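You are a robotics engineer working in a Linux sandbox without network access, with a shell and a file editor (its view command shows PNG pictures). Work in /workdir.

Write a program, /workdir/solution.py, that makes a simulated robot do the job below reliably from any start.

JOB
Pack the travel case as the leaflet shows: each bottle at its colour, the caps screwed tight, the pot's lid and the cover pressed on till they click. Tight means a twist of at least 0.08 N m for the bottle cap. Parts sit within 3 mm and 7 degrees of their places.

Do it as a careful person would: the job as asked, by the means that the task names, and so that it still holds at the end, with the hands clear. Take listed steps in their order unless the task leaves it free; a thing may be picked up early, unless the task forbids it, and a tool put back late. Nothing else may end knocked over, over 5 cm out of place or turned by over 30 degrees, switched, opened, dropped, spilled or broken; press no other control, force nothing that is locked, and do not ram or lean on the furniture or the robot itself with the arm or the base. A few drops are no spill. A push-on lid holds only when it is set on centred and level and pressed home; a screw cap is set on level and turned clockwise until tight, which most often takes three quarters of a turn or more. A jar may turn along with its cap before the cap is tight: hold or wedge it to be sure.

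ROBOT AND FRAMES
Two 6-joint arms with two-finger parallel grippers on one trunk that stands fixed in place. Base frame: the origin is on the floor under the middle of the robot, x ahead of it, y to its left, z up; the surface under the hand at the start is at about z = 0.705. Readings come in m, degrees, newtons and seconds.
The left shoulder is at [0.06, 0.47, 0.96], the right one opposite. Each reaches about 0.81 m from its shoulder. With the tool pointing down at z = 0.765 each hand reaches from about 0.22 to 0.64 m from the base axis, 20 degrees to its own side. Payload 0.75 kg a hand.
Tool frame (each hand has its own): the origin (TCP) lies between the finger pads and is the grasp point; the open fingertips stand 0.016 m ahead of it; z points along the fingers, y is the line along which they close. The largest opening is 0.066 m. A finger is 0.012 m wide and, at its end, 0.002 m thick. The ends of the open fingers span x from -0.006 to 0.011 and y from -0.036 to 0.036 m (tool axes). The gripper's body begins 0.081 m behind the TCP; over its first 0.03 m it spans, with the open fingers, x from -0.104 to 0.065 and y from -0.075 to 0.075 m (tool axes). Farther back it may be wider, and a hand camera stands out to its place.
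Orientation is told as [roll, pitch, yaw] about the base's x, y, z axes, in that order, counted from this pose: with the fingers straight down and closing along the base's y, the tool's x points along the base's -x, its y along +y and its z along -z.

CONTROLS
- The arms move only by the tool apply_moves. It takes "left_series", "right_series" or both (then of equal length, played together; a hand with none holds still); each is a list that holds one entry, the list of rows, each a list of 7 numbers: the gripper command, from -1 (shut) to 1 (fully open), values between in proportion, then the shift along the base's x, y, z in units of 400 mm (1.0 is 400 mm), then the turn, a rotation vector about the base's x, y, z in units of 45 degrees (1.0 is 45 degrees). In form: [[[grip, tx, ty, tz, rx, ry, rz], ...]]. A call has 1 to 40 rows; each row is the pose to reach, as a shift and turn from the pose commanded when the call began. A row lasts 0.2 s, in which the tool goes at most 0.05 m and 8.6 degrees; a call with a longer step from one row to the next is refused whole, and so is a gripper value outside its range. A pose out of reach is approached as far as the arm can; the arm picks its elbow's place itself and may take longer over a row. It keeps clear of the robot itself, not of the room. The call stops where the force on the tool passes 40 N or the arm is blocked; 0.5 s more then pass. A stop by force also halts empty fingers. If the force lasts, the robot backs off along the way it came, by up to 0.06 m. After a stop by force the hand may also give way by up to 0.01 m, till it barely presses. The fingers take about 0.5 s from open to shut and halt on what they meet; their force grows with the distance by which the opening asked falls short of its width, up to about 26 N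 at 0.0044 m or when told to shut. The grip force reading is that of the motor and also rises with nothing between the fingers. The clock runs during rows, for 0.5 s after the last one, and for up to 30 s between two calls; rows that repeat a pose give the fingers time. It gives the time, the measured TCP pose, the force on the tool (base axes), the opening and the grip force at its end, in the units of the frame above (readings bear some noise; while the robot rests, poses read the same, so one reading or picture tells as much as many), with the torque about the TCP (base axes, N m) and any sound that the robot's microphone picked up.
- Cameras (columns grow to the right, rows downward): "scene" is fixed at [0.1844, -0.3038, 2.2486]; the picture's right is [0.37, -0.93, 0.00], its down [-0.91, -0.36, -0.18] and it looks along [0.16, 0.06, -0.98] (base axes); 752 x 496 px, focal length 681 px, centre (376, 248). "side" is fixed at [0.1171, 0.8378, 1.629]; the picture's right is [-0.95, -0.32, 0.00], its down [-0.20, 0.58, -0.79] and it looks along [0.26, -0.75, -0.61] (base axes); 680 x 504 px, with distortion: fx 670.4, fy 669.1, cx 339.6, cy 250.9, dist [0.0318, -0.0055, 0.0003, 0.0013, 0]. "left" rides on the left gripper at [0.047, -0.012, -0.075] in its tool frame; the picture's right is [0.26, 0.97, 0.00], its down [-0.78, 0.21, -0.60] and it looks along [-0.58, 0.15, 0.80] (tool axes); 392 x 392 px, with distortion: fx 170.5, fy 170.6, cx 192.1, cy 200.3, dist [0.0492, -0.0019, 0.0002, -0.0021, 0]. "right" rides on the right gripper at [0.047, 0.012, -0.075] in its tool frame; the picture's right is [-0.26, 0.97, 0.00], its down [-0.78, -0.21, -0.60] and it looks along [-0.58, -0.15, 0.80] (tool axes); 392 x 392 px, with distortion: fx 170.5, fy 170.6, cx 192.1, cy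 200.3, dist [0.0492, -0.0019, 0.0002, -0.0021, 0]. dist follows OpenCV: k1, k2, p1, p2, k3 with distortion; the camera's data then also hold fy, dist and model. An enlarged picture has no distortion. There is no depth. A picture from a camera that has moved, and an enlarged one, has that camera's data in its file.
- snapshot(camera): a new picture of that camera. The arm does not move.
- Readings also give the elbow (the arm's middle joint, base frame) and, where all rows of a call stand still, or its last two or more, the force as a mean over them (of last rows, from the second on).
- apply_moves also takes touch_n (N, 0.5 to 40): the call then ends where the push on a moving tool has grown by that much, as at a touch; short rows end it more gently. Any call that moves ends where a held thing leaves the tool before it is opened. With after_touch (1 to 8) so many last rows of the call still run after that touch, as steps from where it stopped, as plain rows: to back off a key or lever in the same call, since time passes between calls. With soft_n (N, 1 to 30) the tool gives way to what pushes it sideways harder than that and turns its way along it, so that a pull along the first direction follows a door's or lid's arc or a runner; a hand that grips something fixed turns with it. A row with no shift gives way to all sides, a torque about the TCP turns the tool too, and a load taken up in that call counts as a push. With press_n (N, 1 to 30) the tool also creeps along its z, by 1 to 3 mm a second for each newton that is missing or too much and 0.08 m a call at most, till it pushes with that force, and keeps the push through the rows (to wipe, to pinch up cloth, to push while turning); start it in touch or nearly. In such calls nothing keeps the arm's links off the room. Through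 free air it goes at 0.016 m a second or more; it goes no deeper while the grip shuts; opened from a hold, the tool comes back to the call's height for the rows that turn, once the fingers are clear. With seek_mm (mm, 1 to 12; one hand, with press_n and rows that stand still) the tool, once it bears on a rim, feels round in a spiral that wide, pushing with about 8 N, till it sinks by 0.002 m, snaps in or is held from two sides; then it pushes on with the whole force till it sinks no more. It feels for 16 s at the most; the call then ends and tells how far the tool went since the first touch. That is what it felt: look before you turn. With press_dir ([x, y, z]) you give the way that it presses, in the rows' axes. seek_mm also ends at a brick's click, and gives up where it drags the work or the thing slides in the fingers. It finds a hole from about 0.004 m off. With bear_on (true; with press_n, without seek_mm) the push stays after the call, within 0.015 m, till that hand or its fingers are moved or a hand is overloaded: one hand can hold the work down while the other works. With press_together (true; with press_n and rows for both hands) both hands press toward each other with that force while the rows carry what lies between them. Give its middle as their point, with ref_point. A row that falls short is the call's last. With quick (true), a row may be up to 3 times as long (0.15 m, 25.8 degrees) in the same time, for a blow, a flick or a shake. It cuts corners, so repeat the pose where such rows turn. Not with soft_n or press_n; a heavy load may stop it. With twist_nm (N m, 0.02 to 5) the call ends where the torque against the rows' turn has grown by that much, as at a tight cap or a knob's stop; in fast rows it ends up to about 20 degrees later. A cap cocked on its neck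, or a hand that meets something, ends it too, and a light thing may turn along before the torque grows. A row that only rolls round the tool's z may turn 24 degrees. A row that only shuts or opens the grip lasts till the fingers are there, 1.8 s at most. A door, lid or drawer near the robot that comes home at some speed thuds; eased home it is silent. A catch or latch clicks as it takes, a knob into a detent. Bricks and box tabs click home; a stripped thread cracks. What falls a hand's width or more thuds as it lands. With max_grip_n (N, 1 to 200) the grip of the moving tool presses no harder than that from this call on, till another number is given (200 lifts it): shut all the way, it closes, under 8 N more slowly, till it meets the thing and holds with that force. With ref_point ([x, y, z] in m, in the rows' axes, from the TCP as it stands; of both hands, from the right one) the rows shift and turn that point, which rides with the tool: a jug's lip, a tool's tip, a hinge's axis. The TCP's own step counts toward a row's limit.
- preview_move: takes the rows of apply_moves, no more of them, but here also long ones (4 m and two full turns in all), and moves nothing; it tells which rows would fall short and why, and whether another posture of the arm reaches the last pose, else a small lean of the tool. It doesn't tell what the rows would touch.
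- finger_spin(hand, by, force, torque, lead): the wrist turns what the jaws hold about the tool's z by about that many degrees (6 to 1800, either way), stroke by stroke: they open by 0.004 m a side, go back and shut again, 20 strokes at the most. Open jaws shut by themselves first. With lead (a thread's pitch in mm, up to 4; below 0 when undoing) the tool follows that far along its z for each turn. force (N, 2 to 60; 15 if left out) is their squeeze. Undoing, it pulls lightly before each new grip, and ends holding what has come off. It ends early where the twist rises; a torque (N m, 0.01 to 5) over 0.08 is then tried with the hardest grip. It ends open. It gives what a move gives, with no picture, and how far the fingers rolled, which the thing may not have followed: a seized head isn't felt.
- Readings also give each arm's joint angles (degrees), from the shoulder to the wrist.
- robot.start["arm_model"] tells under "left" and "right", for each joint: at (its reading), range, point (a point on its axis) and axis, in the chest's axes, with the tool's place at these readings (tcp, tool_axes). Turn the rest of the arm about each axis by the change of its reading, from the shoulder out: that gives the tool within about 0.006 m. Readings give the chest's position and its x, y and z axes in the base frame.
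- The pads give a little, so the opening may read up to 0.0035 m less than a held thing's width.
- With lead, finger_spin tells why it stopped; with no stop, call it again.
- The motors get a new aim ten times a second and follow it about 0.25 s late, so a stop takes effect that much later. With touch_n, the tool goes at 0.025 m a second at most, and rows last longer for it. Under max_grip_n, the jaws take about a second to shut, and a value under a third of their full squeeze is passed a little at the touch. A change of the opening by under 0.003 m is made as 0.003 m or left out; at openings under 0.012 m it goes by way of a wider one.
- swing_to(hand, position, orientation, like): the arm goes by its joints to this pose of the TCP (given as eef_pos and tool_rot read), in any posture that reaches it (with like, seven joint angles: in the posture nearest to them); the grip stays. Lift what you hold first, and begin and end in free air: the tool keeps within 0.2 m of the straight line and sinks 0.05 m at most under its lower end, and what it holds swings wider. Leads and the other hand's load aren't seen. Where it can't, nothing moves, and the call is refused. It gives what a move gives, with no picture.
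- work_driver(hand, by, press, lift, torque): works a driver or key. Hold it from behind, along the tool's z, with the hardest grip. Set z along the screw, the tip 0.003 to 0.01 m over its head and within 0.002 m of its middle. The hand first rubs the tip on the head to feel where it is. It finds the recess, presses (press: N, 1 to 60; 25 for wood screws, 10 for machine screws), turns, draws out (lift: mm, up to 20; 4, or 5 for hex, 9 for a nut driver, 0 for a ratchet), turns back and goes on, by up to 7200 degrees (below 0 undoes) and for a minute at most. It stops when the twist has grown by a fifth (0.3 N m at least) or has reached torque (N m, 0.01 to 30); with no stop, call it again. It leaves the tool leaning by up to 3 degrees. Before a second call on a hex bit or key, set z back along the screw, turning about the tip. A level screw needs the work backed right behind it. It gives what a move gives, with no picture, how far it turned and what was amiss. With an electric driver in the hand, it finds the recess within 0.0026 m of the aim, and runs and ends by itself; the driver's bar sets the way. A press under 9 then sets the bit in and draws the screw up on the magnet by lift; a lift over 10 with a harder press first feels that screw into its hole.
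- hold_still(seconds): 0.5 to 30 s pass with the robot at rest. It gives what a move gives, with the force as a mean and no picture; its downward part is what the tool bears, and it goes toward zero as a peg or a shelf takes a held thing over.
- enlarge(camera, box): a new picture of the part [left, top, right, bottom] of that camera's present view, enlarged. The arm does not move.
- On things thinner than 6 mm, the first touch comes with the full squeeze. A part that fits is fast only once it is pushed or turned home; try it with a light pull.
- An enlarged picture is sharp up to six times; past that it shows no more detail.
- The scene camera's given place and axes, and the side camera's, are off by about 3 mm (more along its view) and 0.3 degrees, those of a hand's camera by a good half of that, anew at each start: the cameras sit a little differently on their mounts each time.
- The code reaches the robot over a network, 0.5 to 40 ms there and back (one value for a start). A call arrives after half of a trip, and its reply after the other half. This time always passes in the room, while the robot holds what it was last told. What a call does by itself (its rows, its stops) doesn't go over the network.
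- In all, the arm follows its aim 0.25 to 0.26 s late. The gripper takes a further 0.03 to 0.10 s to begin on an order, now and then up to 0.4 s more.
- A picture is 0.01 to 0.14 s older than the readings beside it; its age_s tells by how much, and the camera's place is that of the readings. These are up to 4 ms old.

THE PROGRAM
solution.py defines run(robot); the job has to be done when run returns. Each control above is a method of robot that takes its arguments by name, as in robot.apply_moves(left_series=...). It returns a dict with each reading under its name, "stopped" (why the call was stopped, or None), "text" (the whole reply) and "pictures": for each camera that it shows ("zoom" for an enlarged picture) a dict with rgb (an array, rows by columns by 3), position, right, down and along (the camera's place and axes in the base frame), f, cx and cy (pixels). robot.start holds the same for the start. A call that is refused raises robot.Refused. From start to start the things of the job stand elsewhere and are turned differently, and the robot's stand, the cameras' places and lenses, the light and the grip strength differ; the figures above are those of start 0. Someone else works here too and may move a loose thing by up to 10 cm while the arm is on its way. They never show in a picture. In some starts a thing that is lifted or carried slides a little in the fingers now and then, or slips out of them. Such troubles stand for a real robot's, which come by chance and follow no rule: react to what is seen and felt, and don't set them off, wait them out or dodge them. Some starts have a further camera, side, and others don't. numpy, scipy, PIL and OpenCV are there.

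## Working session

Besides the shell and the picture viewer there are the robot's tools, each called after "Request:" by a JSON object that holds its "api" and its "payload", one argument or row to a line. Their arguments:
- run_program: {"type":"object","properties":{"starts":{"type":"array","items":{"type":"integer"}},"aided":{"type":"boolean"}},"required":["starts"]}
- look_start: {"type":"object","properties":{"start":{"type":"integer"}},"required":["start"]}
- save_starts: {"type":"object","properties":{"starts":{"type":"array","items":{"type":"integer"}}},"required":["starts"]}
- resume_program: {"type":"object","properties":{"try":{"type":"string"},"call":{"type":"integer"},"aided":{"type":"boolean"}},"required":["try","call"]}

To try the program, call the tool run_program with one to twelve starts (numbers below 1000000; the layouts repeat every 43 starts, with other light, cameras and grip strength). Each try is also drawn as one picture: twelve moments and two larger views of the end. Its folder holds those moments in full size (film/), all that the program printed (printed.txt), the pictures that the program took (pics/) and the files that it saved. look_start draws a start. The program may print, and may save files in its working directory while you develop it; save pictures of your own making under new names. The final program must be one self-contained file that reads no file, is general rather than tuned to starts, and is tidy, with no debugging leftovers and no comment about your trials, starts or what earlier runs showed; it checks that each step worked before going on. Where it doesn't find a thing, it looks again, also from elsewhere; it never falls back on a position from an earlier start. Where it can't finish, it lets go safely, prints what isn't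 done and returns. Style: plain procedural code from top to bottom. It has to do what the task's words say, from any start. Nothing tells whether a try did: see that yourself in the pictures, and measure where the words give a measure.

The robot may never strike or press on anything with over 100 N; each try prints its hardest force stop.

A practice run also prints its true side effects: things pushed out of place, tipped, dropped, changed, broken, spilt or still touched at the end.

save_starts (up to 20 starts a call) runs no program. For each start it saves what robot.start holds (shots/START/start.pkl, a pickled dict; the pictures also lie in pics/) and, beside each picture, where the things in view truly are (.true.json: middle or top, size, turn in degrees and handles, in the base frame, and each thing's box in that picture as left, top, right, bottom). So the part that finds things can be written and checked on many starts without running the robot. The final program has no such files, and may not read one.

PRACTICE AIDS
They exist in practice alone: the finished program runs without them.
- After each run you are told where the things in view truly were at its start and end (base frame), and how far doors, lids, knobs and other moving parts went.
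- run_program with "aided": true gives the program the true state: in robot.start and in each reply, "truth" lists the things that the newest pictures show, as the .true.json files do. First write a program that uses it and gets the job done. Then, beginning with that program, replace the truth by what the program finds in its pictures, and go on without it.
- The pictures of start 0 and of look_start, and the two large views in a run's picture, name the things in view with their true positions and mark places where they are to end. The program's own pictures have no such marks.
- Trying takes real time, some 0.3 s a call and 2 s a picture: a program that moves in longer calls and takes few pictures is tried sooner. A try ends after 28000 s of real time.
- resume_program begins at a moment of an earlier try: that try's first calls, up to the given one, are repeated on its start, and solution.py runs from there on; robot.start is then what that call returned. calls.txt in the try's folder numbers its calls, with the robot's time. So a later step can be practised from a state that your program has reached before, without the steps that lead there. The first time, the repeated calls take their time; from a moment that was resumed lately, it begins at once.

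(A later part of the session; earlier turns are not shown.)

Request:
{"api": "run_program", "payload": {
  "starts": [44,53,71,49,45,47,54,58,60,64,66,72],
  "aided": true
}}

```text
start 44: the program ran to its end; ended at 1192 s after 897 calls; force stops 0; side effects: none; picture: runs/033_start44/film.png
truly, at the start (base frame, m): travel case middle [0.41, -0.07, 0.726], turned -90.0 degrees; pink travel bottle middle [0.518, 0.254, 0.721], turned 178.0 degrees; yellow travel bottle middle [0.495, 0.059, 0.75], turned -124.0 degrees; green travel bottle middle [0.443, 0.249, 0.721], turned -3.0 degrees; travel cream pot middle [0.275, -0.132, 0.729], turned -117.0 degrees; guest soap middle [0.479, -0.108, 0.739], turned -98.0 degrees; bottle cap middle [0.305, -0.038, 0.72], turned 26.0 degrees; bottle cap middle [0.246, 0.117, 0.72], turned 136.0 degrees; bottle cap middle [0.363, 0.133, 0.72], turned 82.0 degrees; pot lid middle [0.296, -0.319, 0.717], turned -138.0 degrees; clear case cover middle [0.508, -0.245, 0.739], turned -98.0 degrees; travel kit board middle [0.405, -0.07, 0.708], turned -90.0 degrees; cotton wipe middle [0.69, -0.283, 0.707], its own corners [[0.649, -0.333, 0.706], [0.714, -0.339, 0.708], [0.731, -0.232, 0.706], [0.665, -0.226, 0.707]], 100% lying open; travel case leaflet middle [0.392, -0.602, 0.838], turned -107.0 degrees; cotton wipe middle [0.726, -0.403, 0.726], its own corners [[0.731, -0.445, 0.724], [0.763, -0.388, 0.724], [0.764, -0.385, 0.726], [0.732, -0.443, 0.727]], 57% lying open; cotton wipe middle [0.722, -0.401, 0.721], its own corners [[0.717, -0.359, 0.721], [0.685, -0.416, 0.72], [0.685, -0.419, 0.722], [0.716, -0.361, 0.724]], 57% lying open
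truly, at the end (base frame, m): travel case middle [0.394, -0.071, 0.726], turned -89.0 degrees; pink travel bottle middle [0.392, 0.007, 0.756], turned 177.0 degrees; yellow travel bottle middle [0.393, -0.031, 0.756], turned 121.0 degrees; green travel bottle middle [0.394, -0.069, 0.756], turned 143.0 degrees; travel cream pot middle [0.395, -0.11, 0.747], turned -41.0 degrees; guest soap middle [0.396, -0.152, 0.749], turned -89.0 degrees; bottle cap middle [0.392, 0.007, 0.792], turned 61.0 degrees; bottle cap middle [0.394, -0.069, 0.792], turned -17.0 degrees; bottle cap middle [0.393, -0.031, 0.792], turned 173.0 degrees; pot lid middle [0.395, -0.11, 0.764], turned -62.0 degrees; clear case cover middle [0.394, -0.071, 0.777], turned -89.0 degrees; travel case leaflet middle [0.392, -0.602, 0.838], turned -107.0 degrees
Setback: the bottle is not in the fingers as it should be
The case is packed.

start 53: the program ran to its end; ended at 1321 s after 930 calls; force stops 0; side effects: none; picture: runs/033_start53/film.png
truly, at the start (base frame, m): travel case middle [0.458, -0.027, 0.726], turned -91.0 degrees; pink travel bottle middle [0.533, 0.288, 0.721], turned 1.0 degrees; yellow travel bottle middle [0.522, 0.103, 0.75], turned 98.0 degrees; green travel bottle middle [0.482, 0.287, 0.721], turned 0.0 degrees; travel cream pot middle [0.356, -0.131, 0.729], turned -144.0 degrees; guest soap middle [0.3, -0.22, 0.739], turned -97.0 degrees; bottle cap middle [0.4, 0.025, 0.72], turned 64.0 degrees; bottle cap middle [0.414, 0.115, 0.72], turned 49.0 degrees; bottle cap middle [0.326, 0.163, 0.72], turned -25.0 degrees; pot lid middle [0.416, -0.222, 0.717], turned 110.0 degrees; clear case cover middle [0.567, -0.068, 0.739], turned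 103.0 degrees; travel kit board middle [0.453, -0.027, 0.708], turned -91.0 degrees
truly, at the end (base frame, m): travel case middle [0.415, -0.064, 0.726], turned -47.0 degrees; pink travel bottle middle [0.362, -0.006, 0.756], turned 58.0 degrees; yellow travel bottle middle [0.387, -0.034, 0.756], turned -147.0 degrees; green travel bottle middle [0.413, -0.062, 0.756], turned -45.0 degrees; travel cream pot middle [0.441, -0.092, 0.747], turned 4.0 degrees; guest soap middle [0.47, -0.122, 0.749], turned 133.0 degrees; bottle cap middle [0.362, -0.006, 0.792], turned -145.0 degrees; bottle cap middle [0.387, -0.034, 0.792], turned -8.0 degrees; bottle cap middle [0.413, -0.062, 0.792], turned 79.0 degrees; pot lid middle [0.441, -0.092, 0.764], turned 138.0 degrees; clear case cover middle [0.415, -0.064, 0.777], turned 133.0 degrees; travel case leaflet middle [0.443, -0.55, 0.838], turned -110.0 degrees
The case is packed.

start 71: the program ran to its end; ended at 1197 s after 890 calls; force stops 0; side effects: none; picture: runs/033_start71/film.png
truly, at the start (base frame, m): travel case middle [0.41, 0.03, 0.726], turned -90.0 degrees; pink travel bottle middle [0.445, 0.354, 0.721], turned 4.0 degrees; yellow travel bottle middle [0.431, 0.182, 0.75], turned 172.0 degrees; green travel bottle middle [0.366, 0.241, 0.75], turned 178.0 degrees; travel cream pot middle [0.256, -0.141, 0.729], turned 118.0 degrees; guest soap middle [0.397, -0.115, 0.739], turned 141.0 degrees; bottle cap middle [0.271, 0.055, 0.72], turned -149.0 degrees; bottle cap middle [0.327, 0.174, 0.72], turned 29.0 degrees; bottle cap middle [0.24, 0.216, 0.719], turned -173.0 degrees; pot lid middle [0.31, -0.209, 0.717], turned -91.0 degrees; clear case cover middle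 [0.584, -0.093, 0.738], turned 26.0 degrees; travel kit board middle [0.405, 0.03, 0.708], turned -90.0 degrees
truly, at the end (base frame, m): travel case middle [0.413, 0.039, 0.726], turned -90.0 degrees; pink travel bottle middle [0.412, 0.119, 0.756], turned 134.0 degrees; yellow travel bottle middle [0.413, 0.081, 0.756], turned -115.0 degrees; green travel bottle middle [0.412, 0.043, 0.756], turned 25.0 degrees; travel cream pot middle [0.414, 0.0, 0.747], turned 13.0 degrees; guest soap middle [0.414, -0.04, 0.749], turned -90.0 degrees; bottle cap middle [0.412, 0.119, 0.792], turned -172.0 degrees; bottle cap middle [0.412, 0.043, 0.792], turned -136.0 degrees; bottle cap middle [0.413, 0.081, 0.792], turned 104.0 degrees; pot lid middle [0.414, 0.0, 0.764], turned 166.0 degrees; clear case cover middle [0.413, 0.039, 0.777], turned 91.0 degrees; travel case leaflet middle [0.405, -0.5, 0.838], turned -108.0 degrees
The case is packed.

start 49: the program ran to its end; ended at 1553 s after 1392 calls; force stops 0; side effects: none; picture: runs/033_start49/film.png
truly, at the start (base frame, m): travel case middle [0.359, -0.186, 0.726], turned -90.0 degrees; pink travel bottle middle [0.41, 0.07, 0.75], turned -30.0 degrees; yellow travel bottle middle [0.455, -0.029, 0.75], turned -158.0 degrees; green travel bottle middle [0.386, 0.007, 0.75], turned 145.0 degrees; travel cream pot middle [0.261, -0.281, 0.729], turned -111.0 degrees; guest soap middle [0.248, -0.126, 0.739], turned 61.0 degrees; bottle cap middle [0.282, -0.057, 0.72], turned 150.0 degrees; bottle cap middle [0.213, -0.011, 0.72], turned 37.0 degrees; bottle cap middle [0.278, 0.068, 0.72], turned 98.0 degrees; pot lid middle [0.202, -0.413, 0.717], turned 124.0 degrees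; clear case cover middle [0.489, -0.226, 0.739], turned 85.0 degrees; travel kit board middle [0.354, -0.186, 0.708], turned -90.0 degrees; cotton wipe middle [0.64, -0.383, 0.707], its own corners [[0.599, -0.433, 0.706], [0.664, -0.44, 0.708], [0.68, -0.333, 0.706], [0.615, -0.326, 0.707]], 100% lying open; travel case leaflet middle [0.362, -0.691, 0.838], turned -108.0 degrees; cotton wipe middle [0.676, -0.503, 0.726], its own corners [[0.68, -0.546, 0.724], [0.713, -0.488, 0.724], [0.714, -0.485, 0.726], [0.682, -0.543, 0.727]], 57% lying open
truly, at the end (base frame, m): travel case middle [0.36, -0.191, 0.726], turned -88.0 degrees; pink travel bottle middle [0.357, -0.113, 0.756], turned 175.0 degrees; yellow travel bottle middle [0.359, -0.151, 0.756], turned -76.0 degrees; green travel bottle middle [0.36, -0.189, 0.756], turned -101.0 degrees; travel cream pot middle [0.361, -0.229, 0.747], turned -140.0 degrees; guest soap middle [0.362, -0.264, 0.762], turned -89.0 degrees; bottle cap middle [0.36, -0.189, 0.792], turned -19.0 degrees; bottle cap middle [0.357, -0.113, 0.792], turned -6.0 degrees; bottle cap middle [0.359, -0.151, 0.792], turned 30.0 degrees; pot lid middle [0.361, -0.229, 0.764], turned 66.0 degrees; clear case cover middle [0.36, -0.191, 0.777], turned 92.0 degrees; travel case leaflet middle [0.362, -0.691, 0.838], turned -108.0 degrees
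Setback: the soap does not go into its place
The case is packed.
Unsure: the green cap is screwed down, but its twist was not felt

start 45: the program ran to its end; ended at 894 s after 645 calls; force stops 0; side effects: none; picture: runs/033_start45/film.png
truly, at the start (base frame, m): travel case middle [0.419, -0.097, 0.726], turned 77.0 degrees; pink travel bottle middle [0.524, 0.127, 0.75], turned 123.0 degrees; yellow travel bottle middle [0.438, 0.053, 0.75], turned -101.0 degrees; green travel bottle middle [0.378, 0.09, 0.75], turned -123.0 degrees; travel cream pot middle [0.324, -0.163, 0.729], turned -105.0 degrees; guest soap middle [0.335, -0.099, 0.739], turned 72.0 degrees; bottle cap middle [0.278, -0.063, 0.72], turned 21.0 degrees; bottle cap middle [0.326, -0.014, 0.72], turned -100.0 degrees; bottle cap middle [0.324, 0.102, 0.72], turned -96.0 degrees; pot lid middle [0.36, -0.326, 0.717], turned -67.0 degrees; clear case cover middle [0.523, -0.205, 0.759], turned -90.0 degrees; travel kit board middle [0.405, -0.07, 0.708], turned -90.0 degrees; travel case leaflet middle [0.411, -0.596, 0.838], turned -108.0 degrees
truly, at the end (base frame, m): travel case middle [0.419, -0.096, 0.726], turned 76.0 degrees; pink travel bottle middle [0.401, -0.174, 0.756], turned -71.0 degrees; yellow travel bottle middle [0.41, -0.136, 0.756], turned 81.0 degrees; green travel bottle middle [0.419, -0.099, 0.756], turned -76.0 degrees; travel cream pot middle [0.324, -0.163, 0.729], turned -105.0 degrees; guest soap middle [0.335, -0.099, 0.739], turned 72.0 degrees; bottle cap middle [0.278, -0.063, 0.72], turned 21.0 degrees; bottle cap middle [0.335, -0.009, 0.72], turned -77.0 degrees; bottle cap middle [0.324, 0.102, 0.72], turned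 -96.0 degrees; pot lid middle [0.36, -0.326, 0.717], turned -67.0 degrees; clear case cover middle [0.523, -0.205, 0.759], turned -90.0 degrees; travel case leaflet middle [0.411, -0.596, 0.838], turned -108.0 degrees
Not done: pink cap, yellow cap, green cap, pot, lid, soap, cover

start 47: the program ran to its end; ended at 1615 s after 1384 calls; force stops 0; side effects: none; picture: runs/033_start47/film.png
truly, at the start (base frame, m): travel case middle [0.473, -0.116, 0.726], turned -91.0 degrees; pink travel bottle middle [0.583, 0.086, 0.75], turned 1.0 degrees; yellow travel bottle middle [0.549, 0.013, 0.75], turned -115.0 degrees; green travel bottle middle [0.482, 0.091, 0.75], turned -101.0 degrees; travel cream pot middle [0.337, -0.263, 0.729], turned -64.0 degrees; guest soap middle [0.552, -0.112, 0.739], turned 179.0 degrees; bottle cap middle [0.323, -0.092, 0.72], turned 42.0 degrees; bottle cap middle [0.326, -0.03, 0.72], turned 47.0 degrees; bottle cap middle [0.33, 0.152, 0.718], turned -63.0 degrees; pot lid middle [0.316, -0.335, 0.717], turned 19.0 degrees; clear case cover middle [0.613, -0.22, 0.739], turned -82.0 degrees; travel kit board middle [0.468, -0.116, 0.708], turned -91.0 degrees; travel case leaflet middle [0.465, -0.629, 0.838], turned -111.0 degrees; cotton wipe middle [0.74, -0.333, 0.707], its own corners [[0.699, -0.383, 0.706], [0.764, -0.389, 0.708], [0.781, -0.282, 0.706], [0.715, -0.276, 0.707]], 100% lying open
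truly, at the end (base frame, m): travel case middle [0.368, -0.05, 0.726], turned -101.0 degrees; pink travel bottle middle [0.383, 0.028, 0.756], turned 37.0 degrees; yellow travel bottle middle [0.376, -0.009, 0.756], turned 114.0 degrees; green travel bottle middle [0.369, -0.047, 0.756], turned 116.0 degrees; travel cream pot middle [0.337, -0.263, 0.729], turned -64.0 degrees; guest soap middle [0.552, -0.112, 0.739], turned 179.0 degrees; bottle cap middle [0.32, -0.08, 0.724], turned 84.0 degrees; bottle cap middle [0.383, 0.028, 0.792], turned -103.0 degrees; bottle cap middle [0.376, -0.009, 0.792], turned 88.0 degrees; pot lid middle [0.316, -0.335, 0.717], turned 19.0 degrees; clear case cover middle [0.613, -0.22, 0.739], turned -82.0 degrees; travel case leaflet middle [0.465, -0.629, 0.838], turned -111.0 degrees
Setback: the case is not in the fingers as it should be
Setback: the case is not in the fingers as it should be
Setback: the case is not where it was
Setback: the case is not in the fingers as it should be
Setback: the case is not in the fingers as it should be
Setback: the case is not in the fingers as it should be
Setback: the case is not in the fingers as it should be
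Setback: the case is not in the fingers as it should be
Setback: the case is not in the fingers as it should be
Setback: the case is not in the fingers as it should be
Setback: the green cap does not go into its place
Setback: the green cap lies otherwise than planned
Setback: the green cap lies otherwise than planned
Setback: the green cap lies otherwise than planned
Setback: the case is not in the fingers as it should be
Setback: no way was found to the next thing
Setback: no way was found to the next thing
Setback: no way was found to the next thing
Setback: no way was found to the next thing
Setback: no way was found to the next thing
Setback: no way was found to the next thing
Setback: no way was found to the next thing
Setback: no way was found to the next thing
Setback: the cap is not in the fingers as it should be
Not done: green cap, pot, lid, soap, cover

start 54: the program ran to its end; ended at 1267 s after 912 calls; force stops 0; side effects: none; picture: runs/033_start54/film.png
truly, at the start (base frame, m): travel case middle [0.413, -0.035, 0.726], turned -19.0 degrees; pink travel bottle middle [0.543, 0.195, 0.75], turned -90.0 degrees; yellow travel bottle middle [0.546, 0.14, 0.75], turned 154.0 degrees; green travel bottle middle [0.471, 0.217, 0.75], turned 96.0 degrees; travel cream pot middle [0.329, -0.152, 0.729], turned -124.0 degrees; guest soap middle [0.452, 0.104, 0.739], turned 61.0 degrees; bottle cap middle [0.313, 0.073, 0.72], turned -100.0 degrees; bottle cap middle [0.304, 0.156, 0.72], turned -119.0 degrees; bottle cap middle [0.307, 0.219, 0.72], turned 29.0 degrees; pot lid middle [0.362, -0.22, 0.717], turned 179.0 degrees; clear case cover middle [0.62, -0.152, 0.739], turned 98.0 degrees; travel kit board middle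 [0.459, -0.031, 0.708], turned -90.0 degrees
truly, at the end (base frame, m): travel case middle [0.413, -0.036, 0.726], turned -19.0 degrees; pink travel bottle middle [0.338, -0.01, 0.756], turned 141.0 degrees; yellow travel bottle middle [0.375, -0.022, 0.756], turned -10.0 degrees; green travel bottle middle [0.41, -0.036, 0.756], turned -107.0 degrees; travel cream pot middle [0.451, -0.048, 0.747], turned 51.0 degrees; guest soap middle [0.488, -0.062, 0.749], turned 161.0 degrees; bottle cap middle [0.41, -0.036, 0.792], turned -81.0 degrees; bottle cap middle [0.338, -0.01, 0.792], turned -54.0 degrees; bottle cap middle [0.375, -0.022, 0.792], turned -26.0 degrees; pot lid middle [0.451, -0.048, 0.764], turned -36.0 degrees; clear case cover middle [0.413, -0.036, 0.777], turned -19.0 degrees; travel case leaflet middle [0.444, -0.539, 0.838], turned -107.0 degrees
The case is packed.

start 58: the program ran to its end; ended at 1503 s after 1073 calls; force stops 0; side effects: none; picture: runs/033_start58/film.png
truly, at the start (base frame, m): travel case middle [0.476, -0.057, 0.726], turned -88.0 degrees; pink travel bottle middle [0.491, 0.171, 0.75], turned -178.0 degrees; yellow travel bottle middle [0.527, 0.105, 0.75], turned -88.0 degrees; green travel bottle middle [0.464, 0.121, 0.75], turned 108.0 degrees; travel cream pot middle [0.408, -0.131, 0.729], turned 30.0 degrees; guest soap middle [0.385, -0.246, 0.739], turned 129.0 degrees; bottle cap middle [0.334, 0.014, 0.72], turned -21.0 degrees; bottle cap middle [0.303, 0.06, 0.719], turned 23.0 degrees; bottle cap middle [0.313, 0.16, 0.72], turned 127.0 degrees; pot lid middle [0.454, -0.311, 0.717], turned -105.0 degrees; clear case cover middle [0.602, -0.091, 0.739], turned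 83.0 degrees; travel kit board middle [0.471, -0.057, 0.708], turned -88.0 degrees
truly, at the end (base frame, m): travel case middle [0.39, 0.036, 0.726], turned -89.0 degrees; pink travel bottle middle [0.388, 0.114, 0.756], turned -5.0 degrees; yellow travel bottle middle [0.389, 0.077, 0.756], turned 112.0 degrees; green travel bottle middle [0.39, 0.038, 0.756], turned 95.0 degrees; travel cream pot middle [0.391, -0.003, 0.747], turned -60.0 degrees; guest soap middle [0.392, -0.044, 0.749], turned -88.0 degrees; bottle cap middle [0.389, 0.077, 0.792], turned 95.0 degrees; bottle cap middle [0.39, 0.038, 0.792], turned -140.0 degrees; bottle cap middle [0.388, 0.114, 0.792], turned 176.0 degrees; pot lid middle [0.391, -0.003, 0.764], turned 31.0 degrees; clear case cover middle [0.39, 0.036, 0.777], turned 91.0 degrees; travel case leaflet middle [0.471, -0.581, 0.838], turned -111.0 degrees
Setback: the green cap lies otherwise than planned
Setback: the right arm was stopped on its way
The case is packed.
Unsure: the green cap is screwed down, but its twist was not felt

start 60: the program ran to its end; ended at 1242 s after 916 calls; force stops 0; side effects: none; picture: runs/033_start60/film.png
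truly, at the start (base frame, m): travel case middle [0.416, 0.011, 0.726], turned 1.0 degrees; pink travel bottle middle [0.603, 0.254, 0.75], turned -14.0 degrees; yellow travel bottle middle [0.524, 0.158, 0.75], turned -90.0 degrees; green travel bottle middle [0.508, 0.224, 0.75], turned 19.0 degrees; travel cream pot middle [0.336, -0.092, 0.729], turned -71.0 degrees; guest soap middle [0.432, -0.261, 0.739], turned 69.0 degrees; bottle cap middle [0.393, 0.082, 0.72], turned -31.0 degrees; bottle cap middle [0.401, 0.142, 0.72], turned 155.0 degrees; bottle cap middle [0.36, 0.252, 0.72], turned 162.0 degrees; pot lid middle [0.326, -0.178, 0.717], turned 166.0 degrees; clear case cover middle [0.611, -0.085, 0.739], turned -64.0 degrees; travel kit board middle [0.464, -0.002, 0.708], turned -90.0 degrees
truly, at the end (base frame, m): travel case middle [0.42, -0.048, 0.726], turned -11.0 degrees; pink travel bottle middle [0.342, -0.033, 0.756], turned 119.0 degrees; yellow travel bottle middle [0.38, -0.041, 0.756], turned -177.0 degrees; green travel bottle middle [0.417, -0.048, 0.756], turned 131.0 degrees; travel cream pot middle [0.458, -0.055, 0.747], turned 39.0 degrees; guest soap middle [0.499, -0.064, 0.749], turned 170.0 degrees; bottle cap middle [0.417, -0.048, 0.792], turned 117.0 degrees; bottle cap middle [0.38, -0.041, 0.792], turned -132.0 degrees; bottle cap middle [0.342, -0.033, 0.792], turned 156.0 degrees; pot lid middle [0.458, -0.055, 0.764], turned 81.0 degrees; clear case cover middle [0.42, -0.048, 0.777], turned -11.0 degrees; travel case leaflet middle [0.464, -0.526, 0.838], turned -109.0 degrees
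The case is packed.

start 64: the program ran to its end; ended at 1192 s after 900 calls; force stops 0; side effects: none; picture: runs/033_start64/film.png
truly, at the start (base frame, m): travel case middle [0.427, -0.051, 0.726], turned -82.0 degrees; pink travel bottle middle [0.567, 0.169, 0.75], turned 179.0 degrees; yellow travel bottle middle [0.465, 0.119, 0.75], turned 110.0 degrees; green travel bottle middle [0.4, 0.29, 0.721], turned -4.0 degrees; travel cream pot middle [0.336, -0.087, 0.729], turned -66.0 degrees; guest soap middle [0.519, -0.04, 0.739], turned 83.0 degrees; bottle cap middle [0.344, 0.004, 0.72], turned -57.0 degrees; bottle cap middle [0.298, 0.098, 0.72], turned -158.0 degrees; bottle cap middle [0.318, 0.161, 0.72], turned -114.0 degrees; pot lid middle [0.334, -0.25, 0.717], turned -130.0 degrees; clear case cover middle [0.558, -0.17, 0.759], turned -92.0 degrees; travel kit board middle [0.444, -0.032, 0.708], turned -92.0 degrees
truly, at the end (base frame, m): travel case middle [0.432, -0.107, 0.726], turned -58.0 degrees; pink travel bottle middle [0.391, -0.039, 0.756], turned -27.0 degrees; yellow travel bottle middle [0.411, -0.072, 0.756], turned 102.0 degrees; green travel bottle middle [0.431, -0.105, 0.756], turned -179.0 degrees; travel cream pot middle [0.453, -0.141, 0.747], turned -122.0 degrees; guest soap middle [0.475, -0.175, 0.749], turned -58.0 degrees; bottle cap middle [0.411, -0.072, 0.792], turned 166.0 degrees; bottle cap middle [0.431, -0.105, 0.792], turned 13.0 degrees; bottle cap middle [0.391, -0.039, 0.792], turned 65.0 degrees; pot lid middle [0.453, -0.141, 0.764], turned -37.0 degrees; clear case cover middle [0.432, -0.107, 0.777], turned -58.0 degrees; travel case leaflet middle [0.455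, -0.55, 0.838], turned -108.0 degrees
Setback: the green cap lies otherwise than planned
The case is packed.

start 66: the program ran to its end; ended at 1858 s after 1575 calls; force stops 0; side effects: none; picture: runs/033_start66/film.png
truly, at the start (base frame, m): travel case middle [0.454, -0.013, 0.726], turned 104.0 degrees; pink travel bottle middle [0.58, 0.235, 0.75], turned 18.0 degrees; yellow travel bottle middle [0.562, 0.113, 0.75], turned 81.0 degrees; green travel bottle middle [0.471, 0.21, 0.75], turned 75.0 degrees; travel cream pot middle [0.333, -0.135, 0.729], turned 106.0 degrees; guest soap middle [0.31, 0.017, 0.739], turned -162.0 degrees; bottle cap middle [0.365, 0.049, 0.72], turned -165.0 degrees; bottle cap middle [0.339, 0.158, 0.72], turned 62.0 degrees; bottle cap middle [0.417, 0.206, 0.72], turned -116.0 degrees; pot lid middle [0.401, -0.191, 0.717], turned 95.0 degrees; clear case cover middle [0.581, -0.102, 0.759], turned -89.0 degrees; travel kit board middle [0.461, 0.032, 0.708], turned -89.0 degrees; travel case leaflet middle [0.46, -0.505, 0.838], turned -111.0 degrees; cotton wipe middle [0.74, -0.233, 0.707], its own corners [[0.699, -0.283, 0.706], [0.764, -0.29, 0.708], [0.78, -0.183, 0.706], [0.715, -0.176, 0.707]], 100% lying open
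truly, at the end (base frame, m): travel case middle [0.36, -0.111, 0.726], turned 101.0 degrees; pink travel bottle middle [0.375, -0.188, 0.756], turned -71.0 degrees; yellow travel bottle middle [0.368, -0.151, 0.756], turned 154.0 degrees; green travel bottle middle [0.361, -0.114, 0.756], turned 156.0 degrees; travel cream pot middle [0.353, -0.074, 0.747], turned 51.0 degrees; guest soap middle [0.347, -0.039, 0.762], turned -80.0 degrees; bottle cap middle [0.368, -0.151, 0.792], turned 115.0 degrees; bottle cap middle [0.361, -0.114, 0.792], turned -12.0 degrees; bottle cap middle [0.375, -0.188, 0.792], turned -59.0 degrees; pot lid middle [0.353, -0.074, 0.764], turned -126.0 degrees; clear case cover middle [0.581, -0.102, 0.759], turned -89.0 degrees; travel case leaflet middle [0.46, -0.505, 0.838], turned -111.0 degrees
Setback: the soap has not stayed in its place
Setback: the soap is not where it was
Setback: no way was found to the next thing
Setback: no way was found to the next thing
Setback: the right arm was stopped on its way
Setback: no way was found to the next thing
Setback: the soap is not where it was
Setback: no way was found to the next thing
Setback: no way was found to the next thing
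Setback: no way was found to the next thing
Setback: no way was found to the next thing
Setback: no way was found to the next thing
Setback: no way was found to the next thing
Not done: soap, cover

start 72: the program ran to its end; ended at 1336 s after 956 calls; force stops 0; side effects: none; picture: runs/033_start72/film.png
truly, at the start (base frame, m): travel case middle [0.423, -0.083, 0.726], turned -90.0 degrees; pink travel bottle middle [0.564, 0.097, 0.75], turned 74.0 degrees; yellow travel bottle middle [0.51, 0.027, 0.75], turned 29.0 degrees; green travel bottle middle [0.466, 0.096, 0.75], turned -2.0 degrees; travel cream pot middle [0.284, -0.15, 0.729], turned -49.0 degrees; guest soap middle [0.459, -0.283, 0.739], turned -34.0 degrees; bottle cap middle [0.302, -0.063, 0.72], turned 48.0 degrees; bottle cap middle [0.329, 0.011, 0.72], turned -121.0 degrees; bottle cap middle [0.302, 0.164, 0.72], turned 44.0 degrees; pot lid middle [0.35, -0.323, 0.717], turned 42.0 degrees; clear case cover middle [0.577, -0.129, 0.739], turned 155.0 degrees; travel kit board middle [0.418, -0.083, 0.708], turned -90.0 degrees; travel case leaflet middle [0.405, -0.6, 0.838], turned -108.0 degrees
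truly, at the end (base frame, m): travel case middle [0.397, -0.125, 0.726], turned -77.0 degrees; pink travel bottle middle [0.38, -0.048, 0.756], turned 31.0 degrees; yellow travel bottle middle [0.388, -0.086, 0.756], turned 36.0 degrees; green travel bottle middle [0.397, -0.123, 0.756], turned 27.0 degrees; travel cream pot middle [0.407, -0.164, 0.747], turned -96.0 degrees; guest soap middle [0.416, -0.204, 0.749], turned -77.0 degrees; bottle cap middle [0.397, -0.123, 0.792], turned -142.0 degrees; bottle cap middle [0.388, -0.086, 0.792], turned 50.0 degrees; bottle cap middle [0.38, -0.048, 0.792], turned -84.0 degrees; pot lid middle [0.407, -0.164, 0.764], turned -50.0 degrees; clear case cover middle [0.397, -0.125, 0.777], turned -77.0 degrees; travel case leaflet middle [0.405, -0.6, 0.838], turned -108.0 degrees
Setback: the pot is not in the fingers as it should be
The case is packed.
Unsure: the yellow cap is screwed down, but its twist was not felt
Unsure: the green cap is screwed down, but its twist was not felt
```

```bash
cd /workdir && ls && wc -l src/*.py && cat build.sh && cat lg.sh && ls runs | tail -15
```

```text
__pycache__
bak
build.sh
conv.py
core.py
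dev.py
dv.py
ed.py
fitshape.py
lg.sh
mock.py
mont2.py
old
ov.py
pics
raw.py
runs
shots
solution.py
src
start0
t1.py
tab2.py
tang.py
tcase.py
tcov.py
tcov2.py
tcov3.py
tleaf.py
tmp
top.py
tplan.py
tru.py
ts.sh
tsee.py
tsurvey.py
ttw.py
why.py
  207 src/a_arm.py
  165 src/b_shapes.py
  221 src/c_vision.py
  170 src/e_route.py
   87 src/f_calib.py
  240 src/g_find.py
  225 src/h_plan.py
  361 src/i_handle.py
  108 src/w_main.py
   51 src/x_dev.py
   33 src/x_exp.py
   15 src/x_mosaic.py
 1883 total
#!/bin/bash
# usage: build.sh [extra parts]  -> solution.py
cd /workdir; cat $(ls src/[a-w]_*.py) $(for f in "$@"; do echo src/$f.py; done) > solution.py; python3 -m py_compile solution.py
cat $(ls src/[a-w]_*.py) > core.py
#!/bin/bash
# lg.sh RUN_startS [pattern]: compact log
P=${2:-"held|look|SLID|search|HEIGHT|MOVE|STROKE|TROUBLE|SURVEY|survey|put back|^left|^right"}
python3 - "$1" "$P" <<'F'
import sys,re
L=open('/workdir/runs/%s/log.txt'%sys.argv[1]).read().split('\n')
for i,l in enumerate(L):
    if re.search(sys.argv[2],l):
        n=next((m.strip() for m in L[i+1:i+3] if re.fullmatch(r'\s+\[\d+\]',m)),'') if re.match('held|look|SLID|SURVEY',l) else ''
        print(re.sub(r' +',' ',l).replace('[ ','[').replace(' ]',']').replace('np.float64','')[:130],n)
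F
030_start49
031_start49
032_start49
033_start44
033_start45
033_start47
033_start49
033_start53
033_start54
033_start58
033_start60
033_start64
033_start66
033_start71
033_start72
```

```bash
cd /workdir && cat src/a_arm.py src/b_shapes.py
```

```text
"""Packs the travel case: bottles, caps, pot, lid, soap and cover, in the leaflet's order."""
from types import SimpleNamespace as Record

import cv2
import numpy as np
from scipy.spatial import ConvexHull
from scipy.spatial.transform import Rotation

# ---------------------------------------------------------------- arm model

UP = np.array([0.0, 0.0, 1.0])
DOWN = np.diag([-1.0, 1.0, -1.0])
FLANGE = np.array([[0, 0, 1.0], [0, 1, 0], [-1, 0, 0]])
UPPER, UPPER_BEND = np.hypot(0.05955, 0.3), np.arctan2(0.05955, 0.3)
FORE, HAND = 0.3, 0.1997
LOW = np.radians([-170, -100, 24, -173, 10, -173])
HIGH = np.radians([170, 69.5, 170, 173, 122, 173])
SLACK = np.radians([0.11, 1.1, 0.33, 0.03, 0.1, 0.14])    # how far friction lets a joint trail
STIFFNESS = np.array([43.0, 265, 227, 11, 37, 11])          # N m per radian
FULL_OPEN = 0.066
PINCH = np.array([0.0, 0.0, 0.011])    # where the fingers hold a thing, in the tool's frame

world = Record(robot=None, reading=None, heard="", arms={}, things={})


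class Trouble(Exception):
    """A step did not work out."""


def turn(vector):
    return Rotation.from_rotvec(vector).as_matrix()


def about(axis, angle):
    c, s = np.cos(angle), np.sin(angle)
    i, j = (axis + 1) % 3, (axis + 2) % 3
    R = np.eye(3)
    R[i, i], R[i, j], R[j, i], R[j, j] = c, -s, s, c
    return R


def turn_between(R0, R1):
    return Rotation.from_matrix(R1 @ R0.T).as_rotvec()


def norm(vector):
    return np.linalg.norm(vector, axis=-1)


def chain(arm, q):
    """Tool position, tool axes, Jacobian and joint places of the ideal arm."""
    A = about(2, q[0])
    B = A @ about(1, q[1] + q[2] - np.pi / 2)
    C = B @ about(0, q[3])
    D = C @ about(1, q[4])
    R = D @ about(0, q[5]) @ FLANGE
    elbow = arm.shoulder + A @ about(1, q[1] + UPPER_BEND)[:, 2] * UPPER
    wrist = elbow + FORE * B[:, 0]
    p = wrist + HAND * R[:, 2]
    axes = np.array([UP, A[:, 1], A[:, 1], B[:, 0], C[:, 1], D[:, 0]])
    places = np.array([arm.shoulder, arm.shoulder, elbow, wrist, wrist, wrist])
    return p, R, np.hstack([np.cross(axes, p - places), axes]).T, places


def tool(arm, q=None):
    """The true pose of the tool at these joint readings (default: the present ones)."""
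    p, R = chain(arm, (arm.q if q is None else q) + arm.error[:6])[:2]
    return p + arm.error[6:], R


def solve(arm, p, R):
    """The joint readings that give these true tool poses; nan where one is out of reach."""
    x, y, z = np.moveaxis(p - arm.error[6:] - HAND * R[..., 2] - arm.shoulder, -1, 0)
    bend = np.arccos(np.clip((x * x + y * y + z * z - UPPER ** 2 - FORE ** 2) / (2 * UPPER * FORE), -1, 1))
    lean = np.arctan2(np.hypot(x, y), z) - np.arctan2(FORE * np.sin(bend), UPPER + FORE * np.cos(bend))
    waist = np.arctan2(y, x)
    c, s = np.cos(waist)[..., None], np.sin(waist)[..., None]
    outward, sideways = c * R[..., 0, :] + s * R[..., 1, :], c * R[..., 1, :] - s * R[..., 0, :]
    c, s = np.cos(lean + bend)[..., None], np.sin(lean + bend)[..., None]
    along, below = s * outward + c * R[..., 2, :], c * outward - s * R[..., 2, :]
    q = np.stack([waist, lean - UPPER_BEND, bend + UPPER_BEND, np.arctan2(sideways[..., 2], below[..., 2]),
                  np.arccos(np.clip(along[..., 2], -1, 1)), np.arctan2(along[..., 1], -along[..., 0])], -1)
    q -= arm.error[:6]
    return np.where(((q > LOW) & (q < HIGH)).all(-1, keepdims=True), q, np.nan)


def joints(arm, p, R):
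    q = solve(arm, p, R)
    return None if np.isnan(q[0]) else q


def line(arm, start, end, gap=0.01):
    """Joint readings along the straight way between two tool poses, or None."""
    spin = turn_between(start[1], end[1])
    count = int(max(norm(end[0] - start[0]) / gap, norm(spin) / 0.1)) + 1
    way = [joints(arm, start[0] + (end[0] - start[0]) * s, turn(spin * s) @ start[1])
           for s in np.arange(count + 1) / count]
    if any(q is None for q in way) or abs(np.diff(way, axis=0)).max() > 0.6:
        return None
    return way[1:]


# ---------------------------------------------------------------- moving

def take_reading(reading):
    """Keeps a reply; the coarse joint angles are sharpened with the finer tool position."""
    world.reading = reading
    world.heard += str(reading.get("heard") or "")
    for arm in world.arms.values():
        q = np.radians(np.delete(reading[arm.name + "_joint angles"], 2)) * arm.signs
        p, _, J, _ = chain(arm, q)
        J = J[:3]
        arm.q = q + J.T @ np.linalg.solve(J @ J.T + 0.004 * np.eye(3), reading[arm.name + "_eef_pos"] - p)
        arm.width = reading[arm.name + "_width"]
    return reading


def command_for(arm, q):
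    """The joint command under which the arm rests at q: it makes up for sag, friction and push."""
    sag = np.radians([0, -0.8, 0.2, 0, -0.4, 0] + np.sin(q[1] + UPPER_BEND) * np.array([0, -0.85, -0.95, 0, 0.6, 0]))
    return q + sag + SLACK * arm.slack + arm.trim + arm.push


def play(arm, commands, pace=0.04, rest=0, **options):
    """Sends joint commands as rows. False if the robot stopped them or the arm fell short of them."""
    steps = [arm.command]
    for q in commands:
        (p0, R0), (p1, R1) = chain(arm, steps[-1])[:2], chain(arm, q)[:2]
        spin = max(norm(turn_between(R0, R1)), abs(q - steps[-1]).max())
        steps += list(np.linspace(steps[-1], q, int(1.15 * max(norm(p1 - p0) / pace, spin / 0.15)) + 2)[1:])
    steps += steps[-1:] * rest
    grip = 2 * arm.opening / FULL_OPEN - 1
    for first in range(0, len(steps) - 1, 40):
        batch = steps[first:first + 41]
        (p0, R0), *poses = [chain(arm, q)[:2] for q in batch]
        rows = [[grip, *((p - p0) / 0.4), *(np.degrees(turn_between(R0, R)) / 45)] for p, R in poses]
        take_reading(world.robot.apply_moves(**{arm.name + "_series": [np.array(rows).tolist()]}, **options))
        arm.command = batch[-1]
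        if world.reading["stopped"] or abs(arm.command - arm.push - arm.q).max() > 0.17:
            log('HALT', len(rows), np.degrees(arm.command), np.degrees(arm.q), [l[:300] for l in world.reading['text'].split('\n') if not l.startswith(('left', 'right', 'chest', 'time')) or 'short' in l]) if 'torque grew' not in str(world.reading['stopped']) else 0  #D
            lose_track(arm)
            return False
    return True


def lose_track(arm):
    """After the robot has changed the command by itself, takes it to be where the arm rests."""
    arm.slack, arm.trim, arm.push = np.zeros((3, 6))
    arm.goal, arm.command, arm.tracked = arm.q, command_for(arm, arm.q), False


def regain_track(arm):
    """In free air, sets the command to a known pose close by."""
    if not arm.tracked:
        p, R = chain(arm, arm.command)[:2]
        take_reading(world.robot.swing_to(
            hand=arm.name, position=p.tolist(), like=list(world.reading[arm.name + "_joint angles"]),
            orientation=Rotation.from_matrix(R @ DOWN).as_euler("xyz", degrees=True).tolist()))
        arm.trim, arm.tracked = np.zeros(6), True


def follow(arm, way, **options):
    """Leads the joints through a list of readings, taking up each joint's slack as it turns round."""
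    commands = []
    for q in way:
        before = arm.slack
        arm.slack = np.where(abs(q - arm.goal) > 5e-4, np.sign(q - arm.goal), before)
        if not commands and arm.slack[1] != before[1]:
            commands.append(command_for(arm, arm.goal))
        arm.goal = q
        commands.append(command_for(arm, q))
    return play(arm, commands, **options)


def miss(arm):
    """By how much the tool misses its goal: shift and turn."""
    (p, R), (p1, R1) = tool(arm), tool(arm, arm.goal)
    return np.r_[p1 - p, turn_between(R, R1)]


def settle(arm, across=0.0006, height=0.0015, tilt=0.012, tries=10):
    """Corrects the arm, by the wrist where that will do, till its fingertips or what they hold are at the goal."""
    point = arm.hold[0] if arm.held else PINCH
    weight = 1 / np.array([across, across, height, tilt, tilt, tilt])
    for _ in range(tries):
        error, (_, R, J, _) = miss(arm), chain(arm, arm.q)
        error[:3] += np.cross(error[3:], R @ point)
        J[:3] += np.cross(J[3:].T, R @ point).T
        if norm(error[:2]) < across and abs(error[2]) < height and norm(error[3:]) < tilt:
            return
        J, error = J * weight[:, None], error * weight
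        step = np.linalg.solve(J.T @ J + np.diag([150.0, 300, 100, 50, 50, 50]) ** 2, J.T @ error)
        wanted = abs(step) > np.radians([0.05, 0.08, 0.12, 0.1, 0.1, 0.2])
        arm.slack = np.where(wanted, np.sign(step), arm.slack)
        arm.trim = arm.trim + 0.85 * step
        play(arm, [command_for(arm, arm.goal)])


def set_opening(arm, opening, **options):
    arm.opening = float(np.clip(opening, 0, FULL_OPEN))
    play(arm, [arm.command], rest=3, **options)


def set_push(arm, force, seconds=1.0):
    """Loads the soft joints so that a tool in touch pushes with this force and keeps its tilt."""
    arm.push = chain(arm, arm.q)[2][:3].T @ force / STIFFNESS
    return play(arm, list(np.linspace(arm.command, command_for(arm, arm.goal), int(seconds / 0.2) + 1)[1:]))

# ---------------------------------------------------------------- shapes
# A thing is a pose (origin: middle of its foot) and a few convex pieces.

TABLE_Z, BOARD_Z, CASE_TOP = 0.705, 0.711, 0.030


def ring(radius, z, count=32):
    angle = np.arange(count) * 2 * np.pi / count
    return np.c_[radius * np.cos(angle), radius * np.sin(angle), np.full(count, z)]


def plate(x0, x1, y0, y1, z):
    return np.array([[x0, y0, z], [x1, y0, z], [x1, y1, z], [x0, y1, z]])


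def piece(*sections):
    corners = np.unique(np.vstack(sections), axis=0)
    hull = ConvexHull(corners)
    return Record(corners=corners, faces=corners[hull.simplices], planes=np.unique(hull.equations.round(7), axis=0))


def skin(pieces, gap):
    """Points about `gap` apart on the surface of the pieces."""
    points = []
    for face in np.vstack([part.faces for part in pieces]):
        n = int(norm(face - np.roll(face, 1, 0)).max() / gap * 1.5) + 1
        points += [np.array([i, j, n - i - j]) @ face / n for i in range(n + 1) for j in range(n + 1 - i)]
    corners = np.vstack([part.corners for part in pieces])
    points = np.vstack([corners, points])
    keep = np.unique((points / gap).round(), axis=0, return_index=True)[1]
    return points[np.union1d(keep, np.arange(len(corners)))]


def block(half_x, half_y, z0, z1, bevel=0.0):
    return piece(*(plate(x - half_x, half_x - x, y - half_y, half_y - y, height)
                   for x, y, z in bevel * (1 - np.eye(3)) for height in (z0 + z, z1 - z)))


def drum(*profile):
    return piece(*(ring(radius, z) for radius, z in profile))


SHEET = np.array([[x, y, z] for x in (-0.21, 0.21) for y, z in ((-0.0965, 0), (0.0565, 0.265))])
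SHAPES = {
    "board": [block(0.26, 0.16, -0.006, 0)],
    "case": [block(0.104, 0.028, 0, 0.018, 0.0006), block(0.1005, 0.0242, 0.014, CASE_TOP, 0.0006)],
    "bottle": [drum((0.015, 0), (0.016, 0.001), (0.016, 0.0607), (0.0122, 0.066)),
               drum((0.0084, 0.066), (0.0084, 0.0755), (0.0076, 0.078))],
    "cap": [drum((0.0126, 0), (0.0126, 0.017), (0.0116, 0.018))],
    "pot": [drum((0.017, 0), (0.019, 0.002), (0.019, 0.028)), drum((0.016, 0.028), (0.016, 0.034), (0.0146, 0.036))],
    "lid": [drum((0.019, 0), (0.019, 0.0123), (0.0183, 0.013))],
    "soap": [block(0.011, 0.018, 0, 0.056, 0.0013)],
    "cover": [piece(plate(-0.104, 0.104, -0.028, 0.028, 0), block(0.104, 0.028, 0, 0.0823, 0.002).corners),
              block(0.025, 0.007, 0.082, 0.096, 0.002)],
    "leaflet": [piece(SHEET, plate(-0.21, 0.21, -0.0965, 0.0965, 0))],
    "deck": [block(0.17, 0.62, -0.07, 0)],
}
PLACES = {"pink": -0.079, "yellow": -0.041, "green": -0.003, "orange": 0.039, "purple": 0.080}

# The finger on the +y side with its inner face at y = 0: blade and mount.
FINGER = [piece(plate(-0.0018, 0.008, 0, 0.0019, 0.016), plate(-0.023, 0.0206, 0.0057, 0.0277, -0.045)),
          piece(plate(-0.023, 0.021, 0.005, 0.028, -0.043), plate(-0.026, 0.03, 0.002, 0.04, -0.056),
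                plate(-0.026, 0.03, 0.002, 0.04, -0.081))]
# The gripper's rail, the bracket on either side of it and the wrist.
PALM = [piece(*(plate(-0.03, 0.035, -0.075, 0.075, z) for z in (-0.081, -0.108))),
        piece(*(plate(0.03, 0.066, -0.035, 0.035, z) for z in (-0.072, -0.112))),
        piece(plate(-0.062, -0.06, -0.024, 0.024, -0.112), plate(-0.106, -0.102, -0.024, 0.024, -0.094),
              plate(-0.12, -0.03, -0.027, 0.027, -0.14)),
        block(0.032, 0.036, -0.23, -0.108)]
FINGER_SKIN, PALM_SKIN = np.vstack([skin(FINGER[:1], 0.006), skin(FINGER[1:], 0.015)]), skin(PALM, 0.018)
SKINS = {kind: skin(SHAPES[kind], 0.012) for kind in SHAPES if kind not in ("board", "leaflet", "deck")}


def new_thing(kind, colour, p, R):
    return Record(kind=kind, colour=colour, p=np.array(p, float), R=R, pieces=SHAPES[kind], packed=False)


def moved(thing, p, R):
    return Record(**{**vars(thing), "p": p, "R": R})


def fingers(p, R, width):
    """The two fingers of a tool at this pose, as things."""
    return [Record(kind="finger", colour="dark", p=p + side * R[:, 1] * width / 2, R=R * [1, side, 1], pieces=FINGER)
            for side in (1, -1)]


def placed(thing, points):
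    return points @ thing.R.T + thing.p


def corners_of(thing, margin=0.0):
    corners = np.vstack([part.corners for part in thing.pieces])
    low, high = corners.min(0) - margin, corners.max(0) + margin
    return placed(thing, np.vstack([plate(low[0], high[0], low[1], high[1], z) for z in (low[2], high[2])]))


def middle(thing):
    return corners_of(thing).mean(0)


def distance(thing, points):
    """How far the points lie outside the thing (below zero: inside)."""
    local = (points - thing.p) @ thing.R
    return np.min([(local @ part.planes[:, :3].T + part.planes[:, 3]).max(-1) for part in thing.pieces], axis=0)


def hides(thing, eye, points, margin):
    """Which points the thing, grown by the margin, hides from the eye."""
    start, rays = (eye - thing.p) @ thing.R, (points - eye) @ thing.R
    hidden = np.zeros(len(points), bool)
    for part in thing.pieces:
        rate = rays @ part.planes[:, :3].T
        crossing = (margin - part.planes[:, 3] - part.planes[:, :3] @ start) / (rate + 1e-12)
        enter = np.where(rate < 0, crossing, 0).max(1)
        hidden |= (enter < np.where(rate >= 0, crossing, 9).min(1)) & (enter < 1)
    return hidden



# ---------------------------------------------------------------- the map

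KIT = {"case": ("case", "blue"), "cover": ("cover", "clear"), "pink bottle": ("bottle", "pink"),
       "yellow bottle": ("bottle", "yellow"), "green bottle": ("bottle", "green"), "soap": ("soap", "purple"),
       "lid": ("lid", "orange"), "pot": ("pot", "white"),
       "pink cap": ("cap", "white"), "yellow cap": ("cap", "white"), "green cap": ("cap", "white")}
STEPS = [["pink bottle", "yellow bottle", "green bottle"], ["pink cap", "yellow cap", "green cap"],
         ["pot"], ["lid"], ["soap"], ["cover"]]
HOSTS = {"pink cap": "pink bottle", "yellow cap": "yellow bottle", "green cap": "green bottle", "lid": "pot"}
THREAD = 0.006    # how far a cap goes down as it is screwed on
# Over the board: the foot of a packed thing, where it first meets its place, and where it waits above it.
SEAT = {"bottle": 0.006, "cap": 0.072, "pot": 0.018, "lid": 0.046, "soap": 0.010, "cover": 0.018}
MOUTH = {"bottle": CASE_TOP, "cap": 0.084, "pot": CASE_TOP, "lid": 0.054, "soap": CASE_TOP, "cover": CASE_TOP}
HOVER = {"bottle": 0.055, "cap": 0.129, "pot": 0.055, "lid": 0.105, "soap": 0.055, "cover": 0.102}


def seat(name, case=None):
    """The thing of this name as it sits in the packed case."""
    case, (kind, colour) = case or world.things["case"], KIT[name]
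    x = {"pot": PLACES["orange"], "cover": 0}.get(kind, PLACES.get(name.split()[0], PLACES.get(colour)))
    return new_thing(kind, colour, placed(case, np.array([x, 0, SEAT[kind]])), case.R)


def packed(name):
    return Record(**{**vars(seat(name)), "packed": True})


def contents(thing):
    """What is packed in the thing, if it is the case."""
    return [seat(name, thing) for name, other in world.things.items() if other.packed and thing.kind == "case"]


def others_than(*things):
    """The map without these things and their contents."""
    case = any(thing and thing.kind == "case" for thing in things)
    return [t for t in world.things.values() if all(t is not thing for thing in things) and not (case and t.packed)]


def enter(name, thing):
    """Puts a thing on the map; what is packed goes along with the case."""
    world.things[name] = thing
    for other, content in list(world.things.items()) if name == "case" else ():
        if content.packed:
            world.things[other] = packed(other)
```

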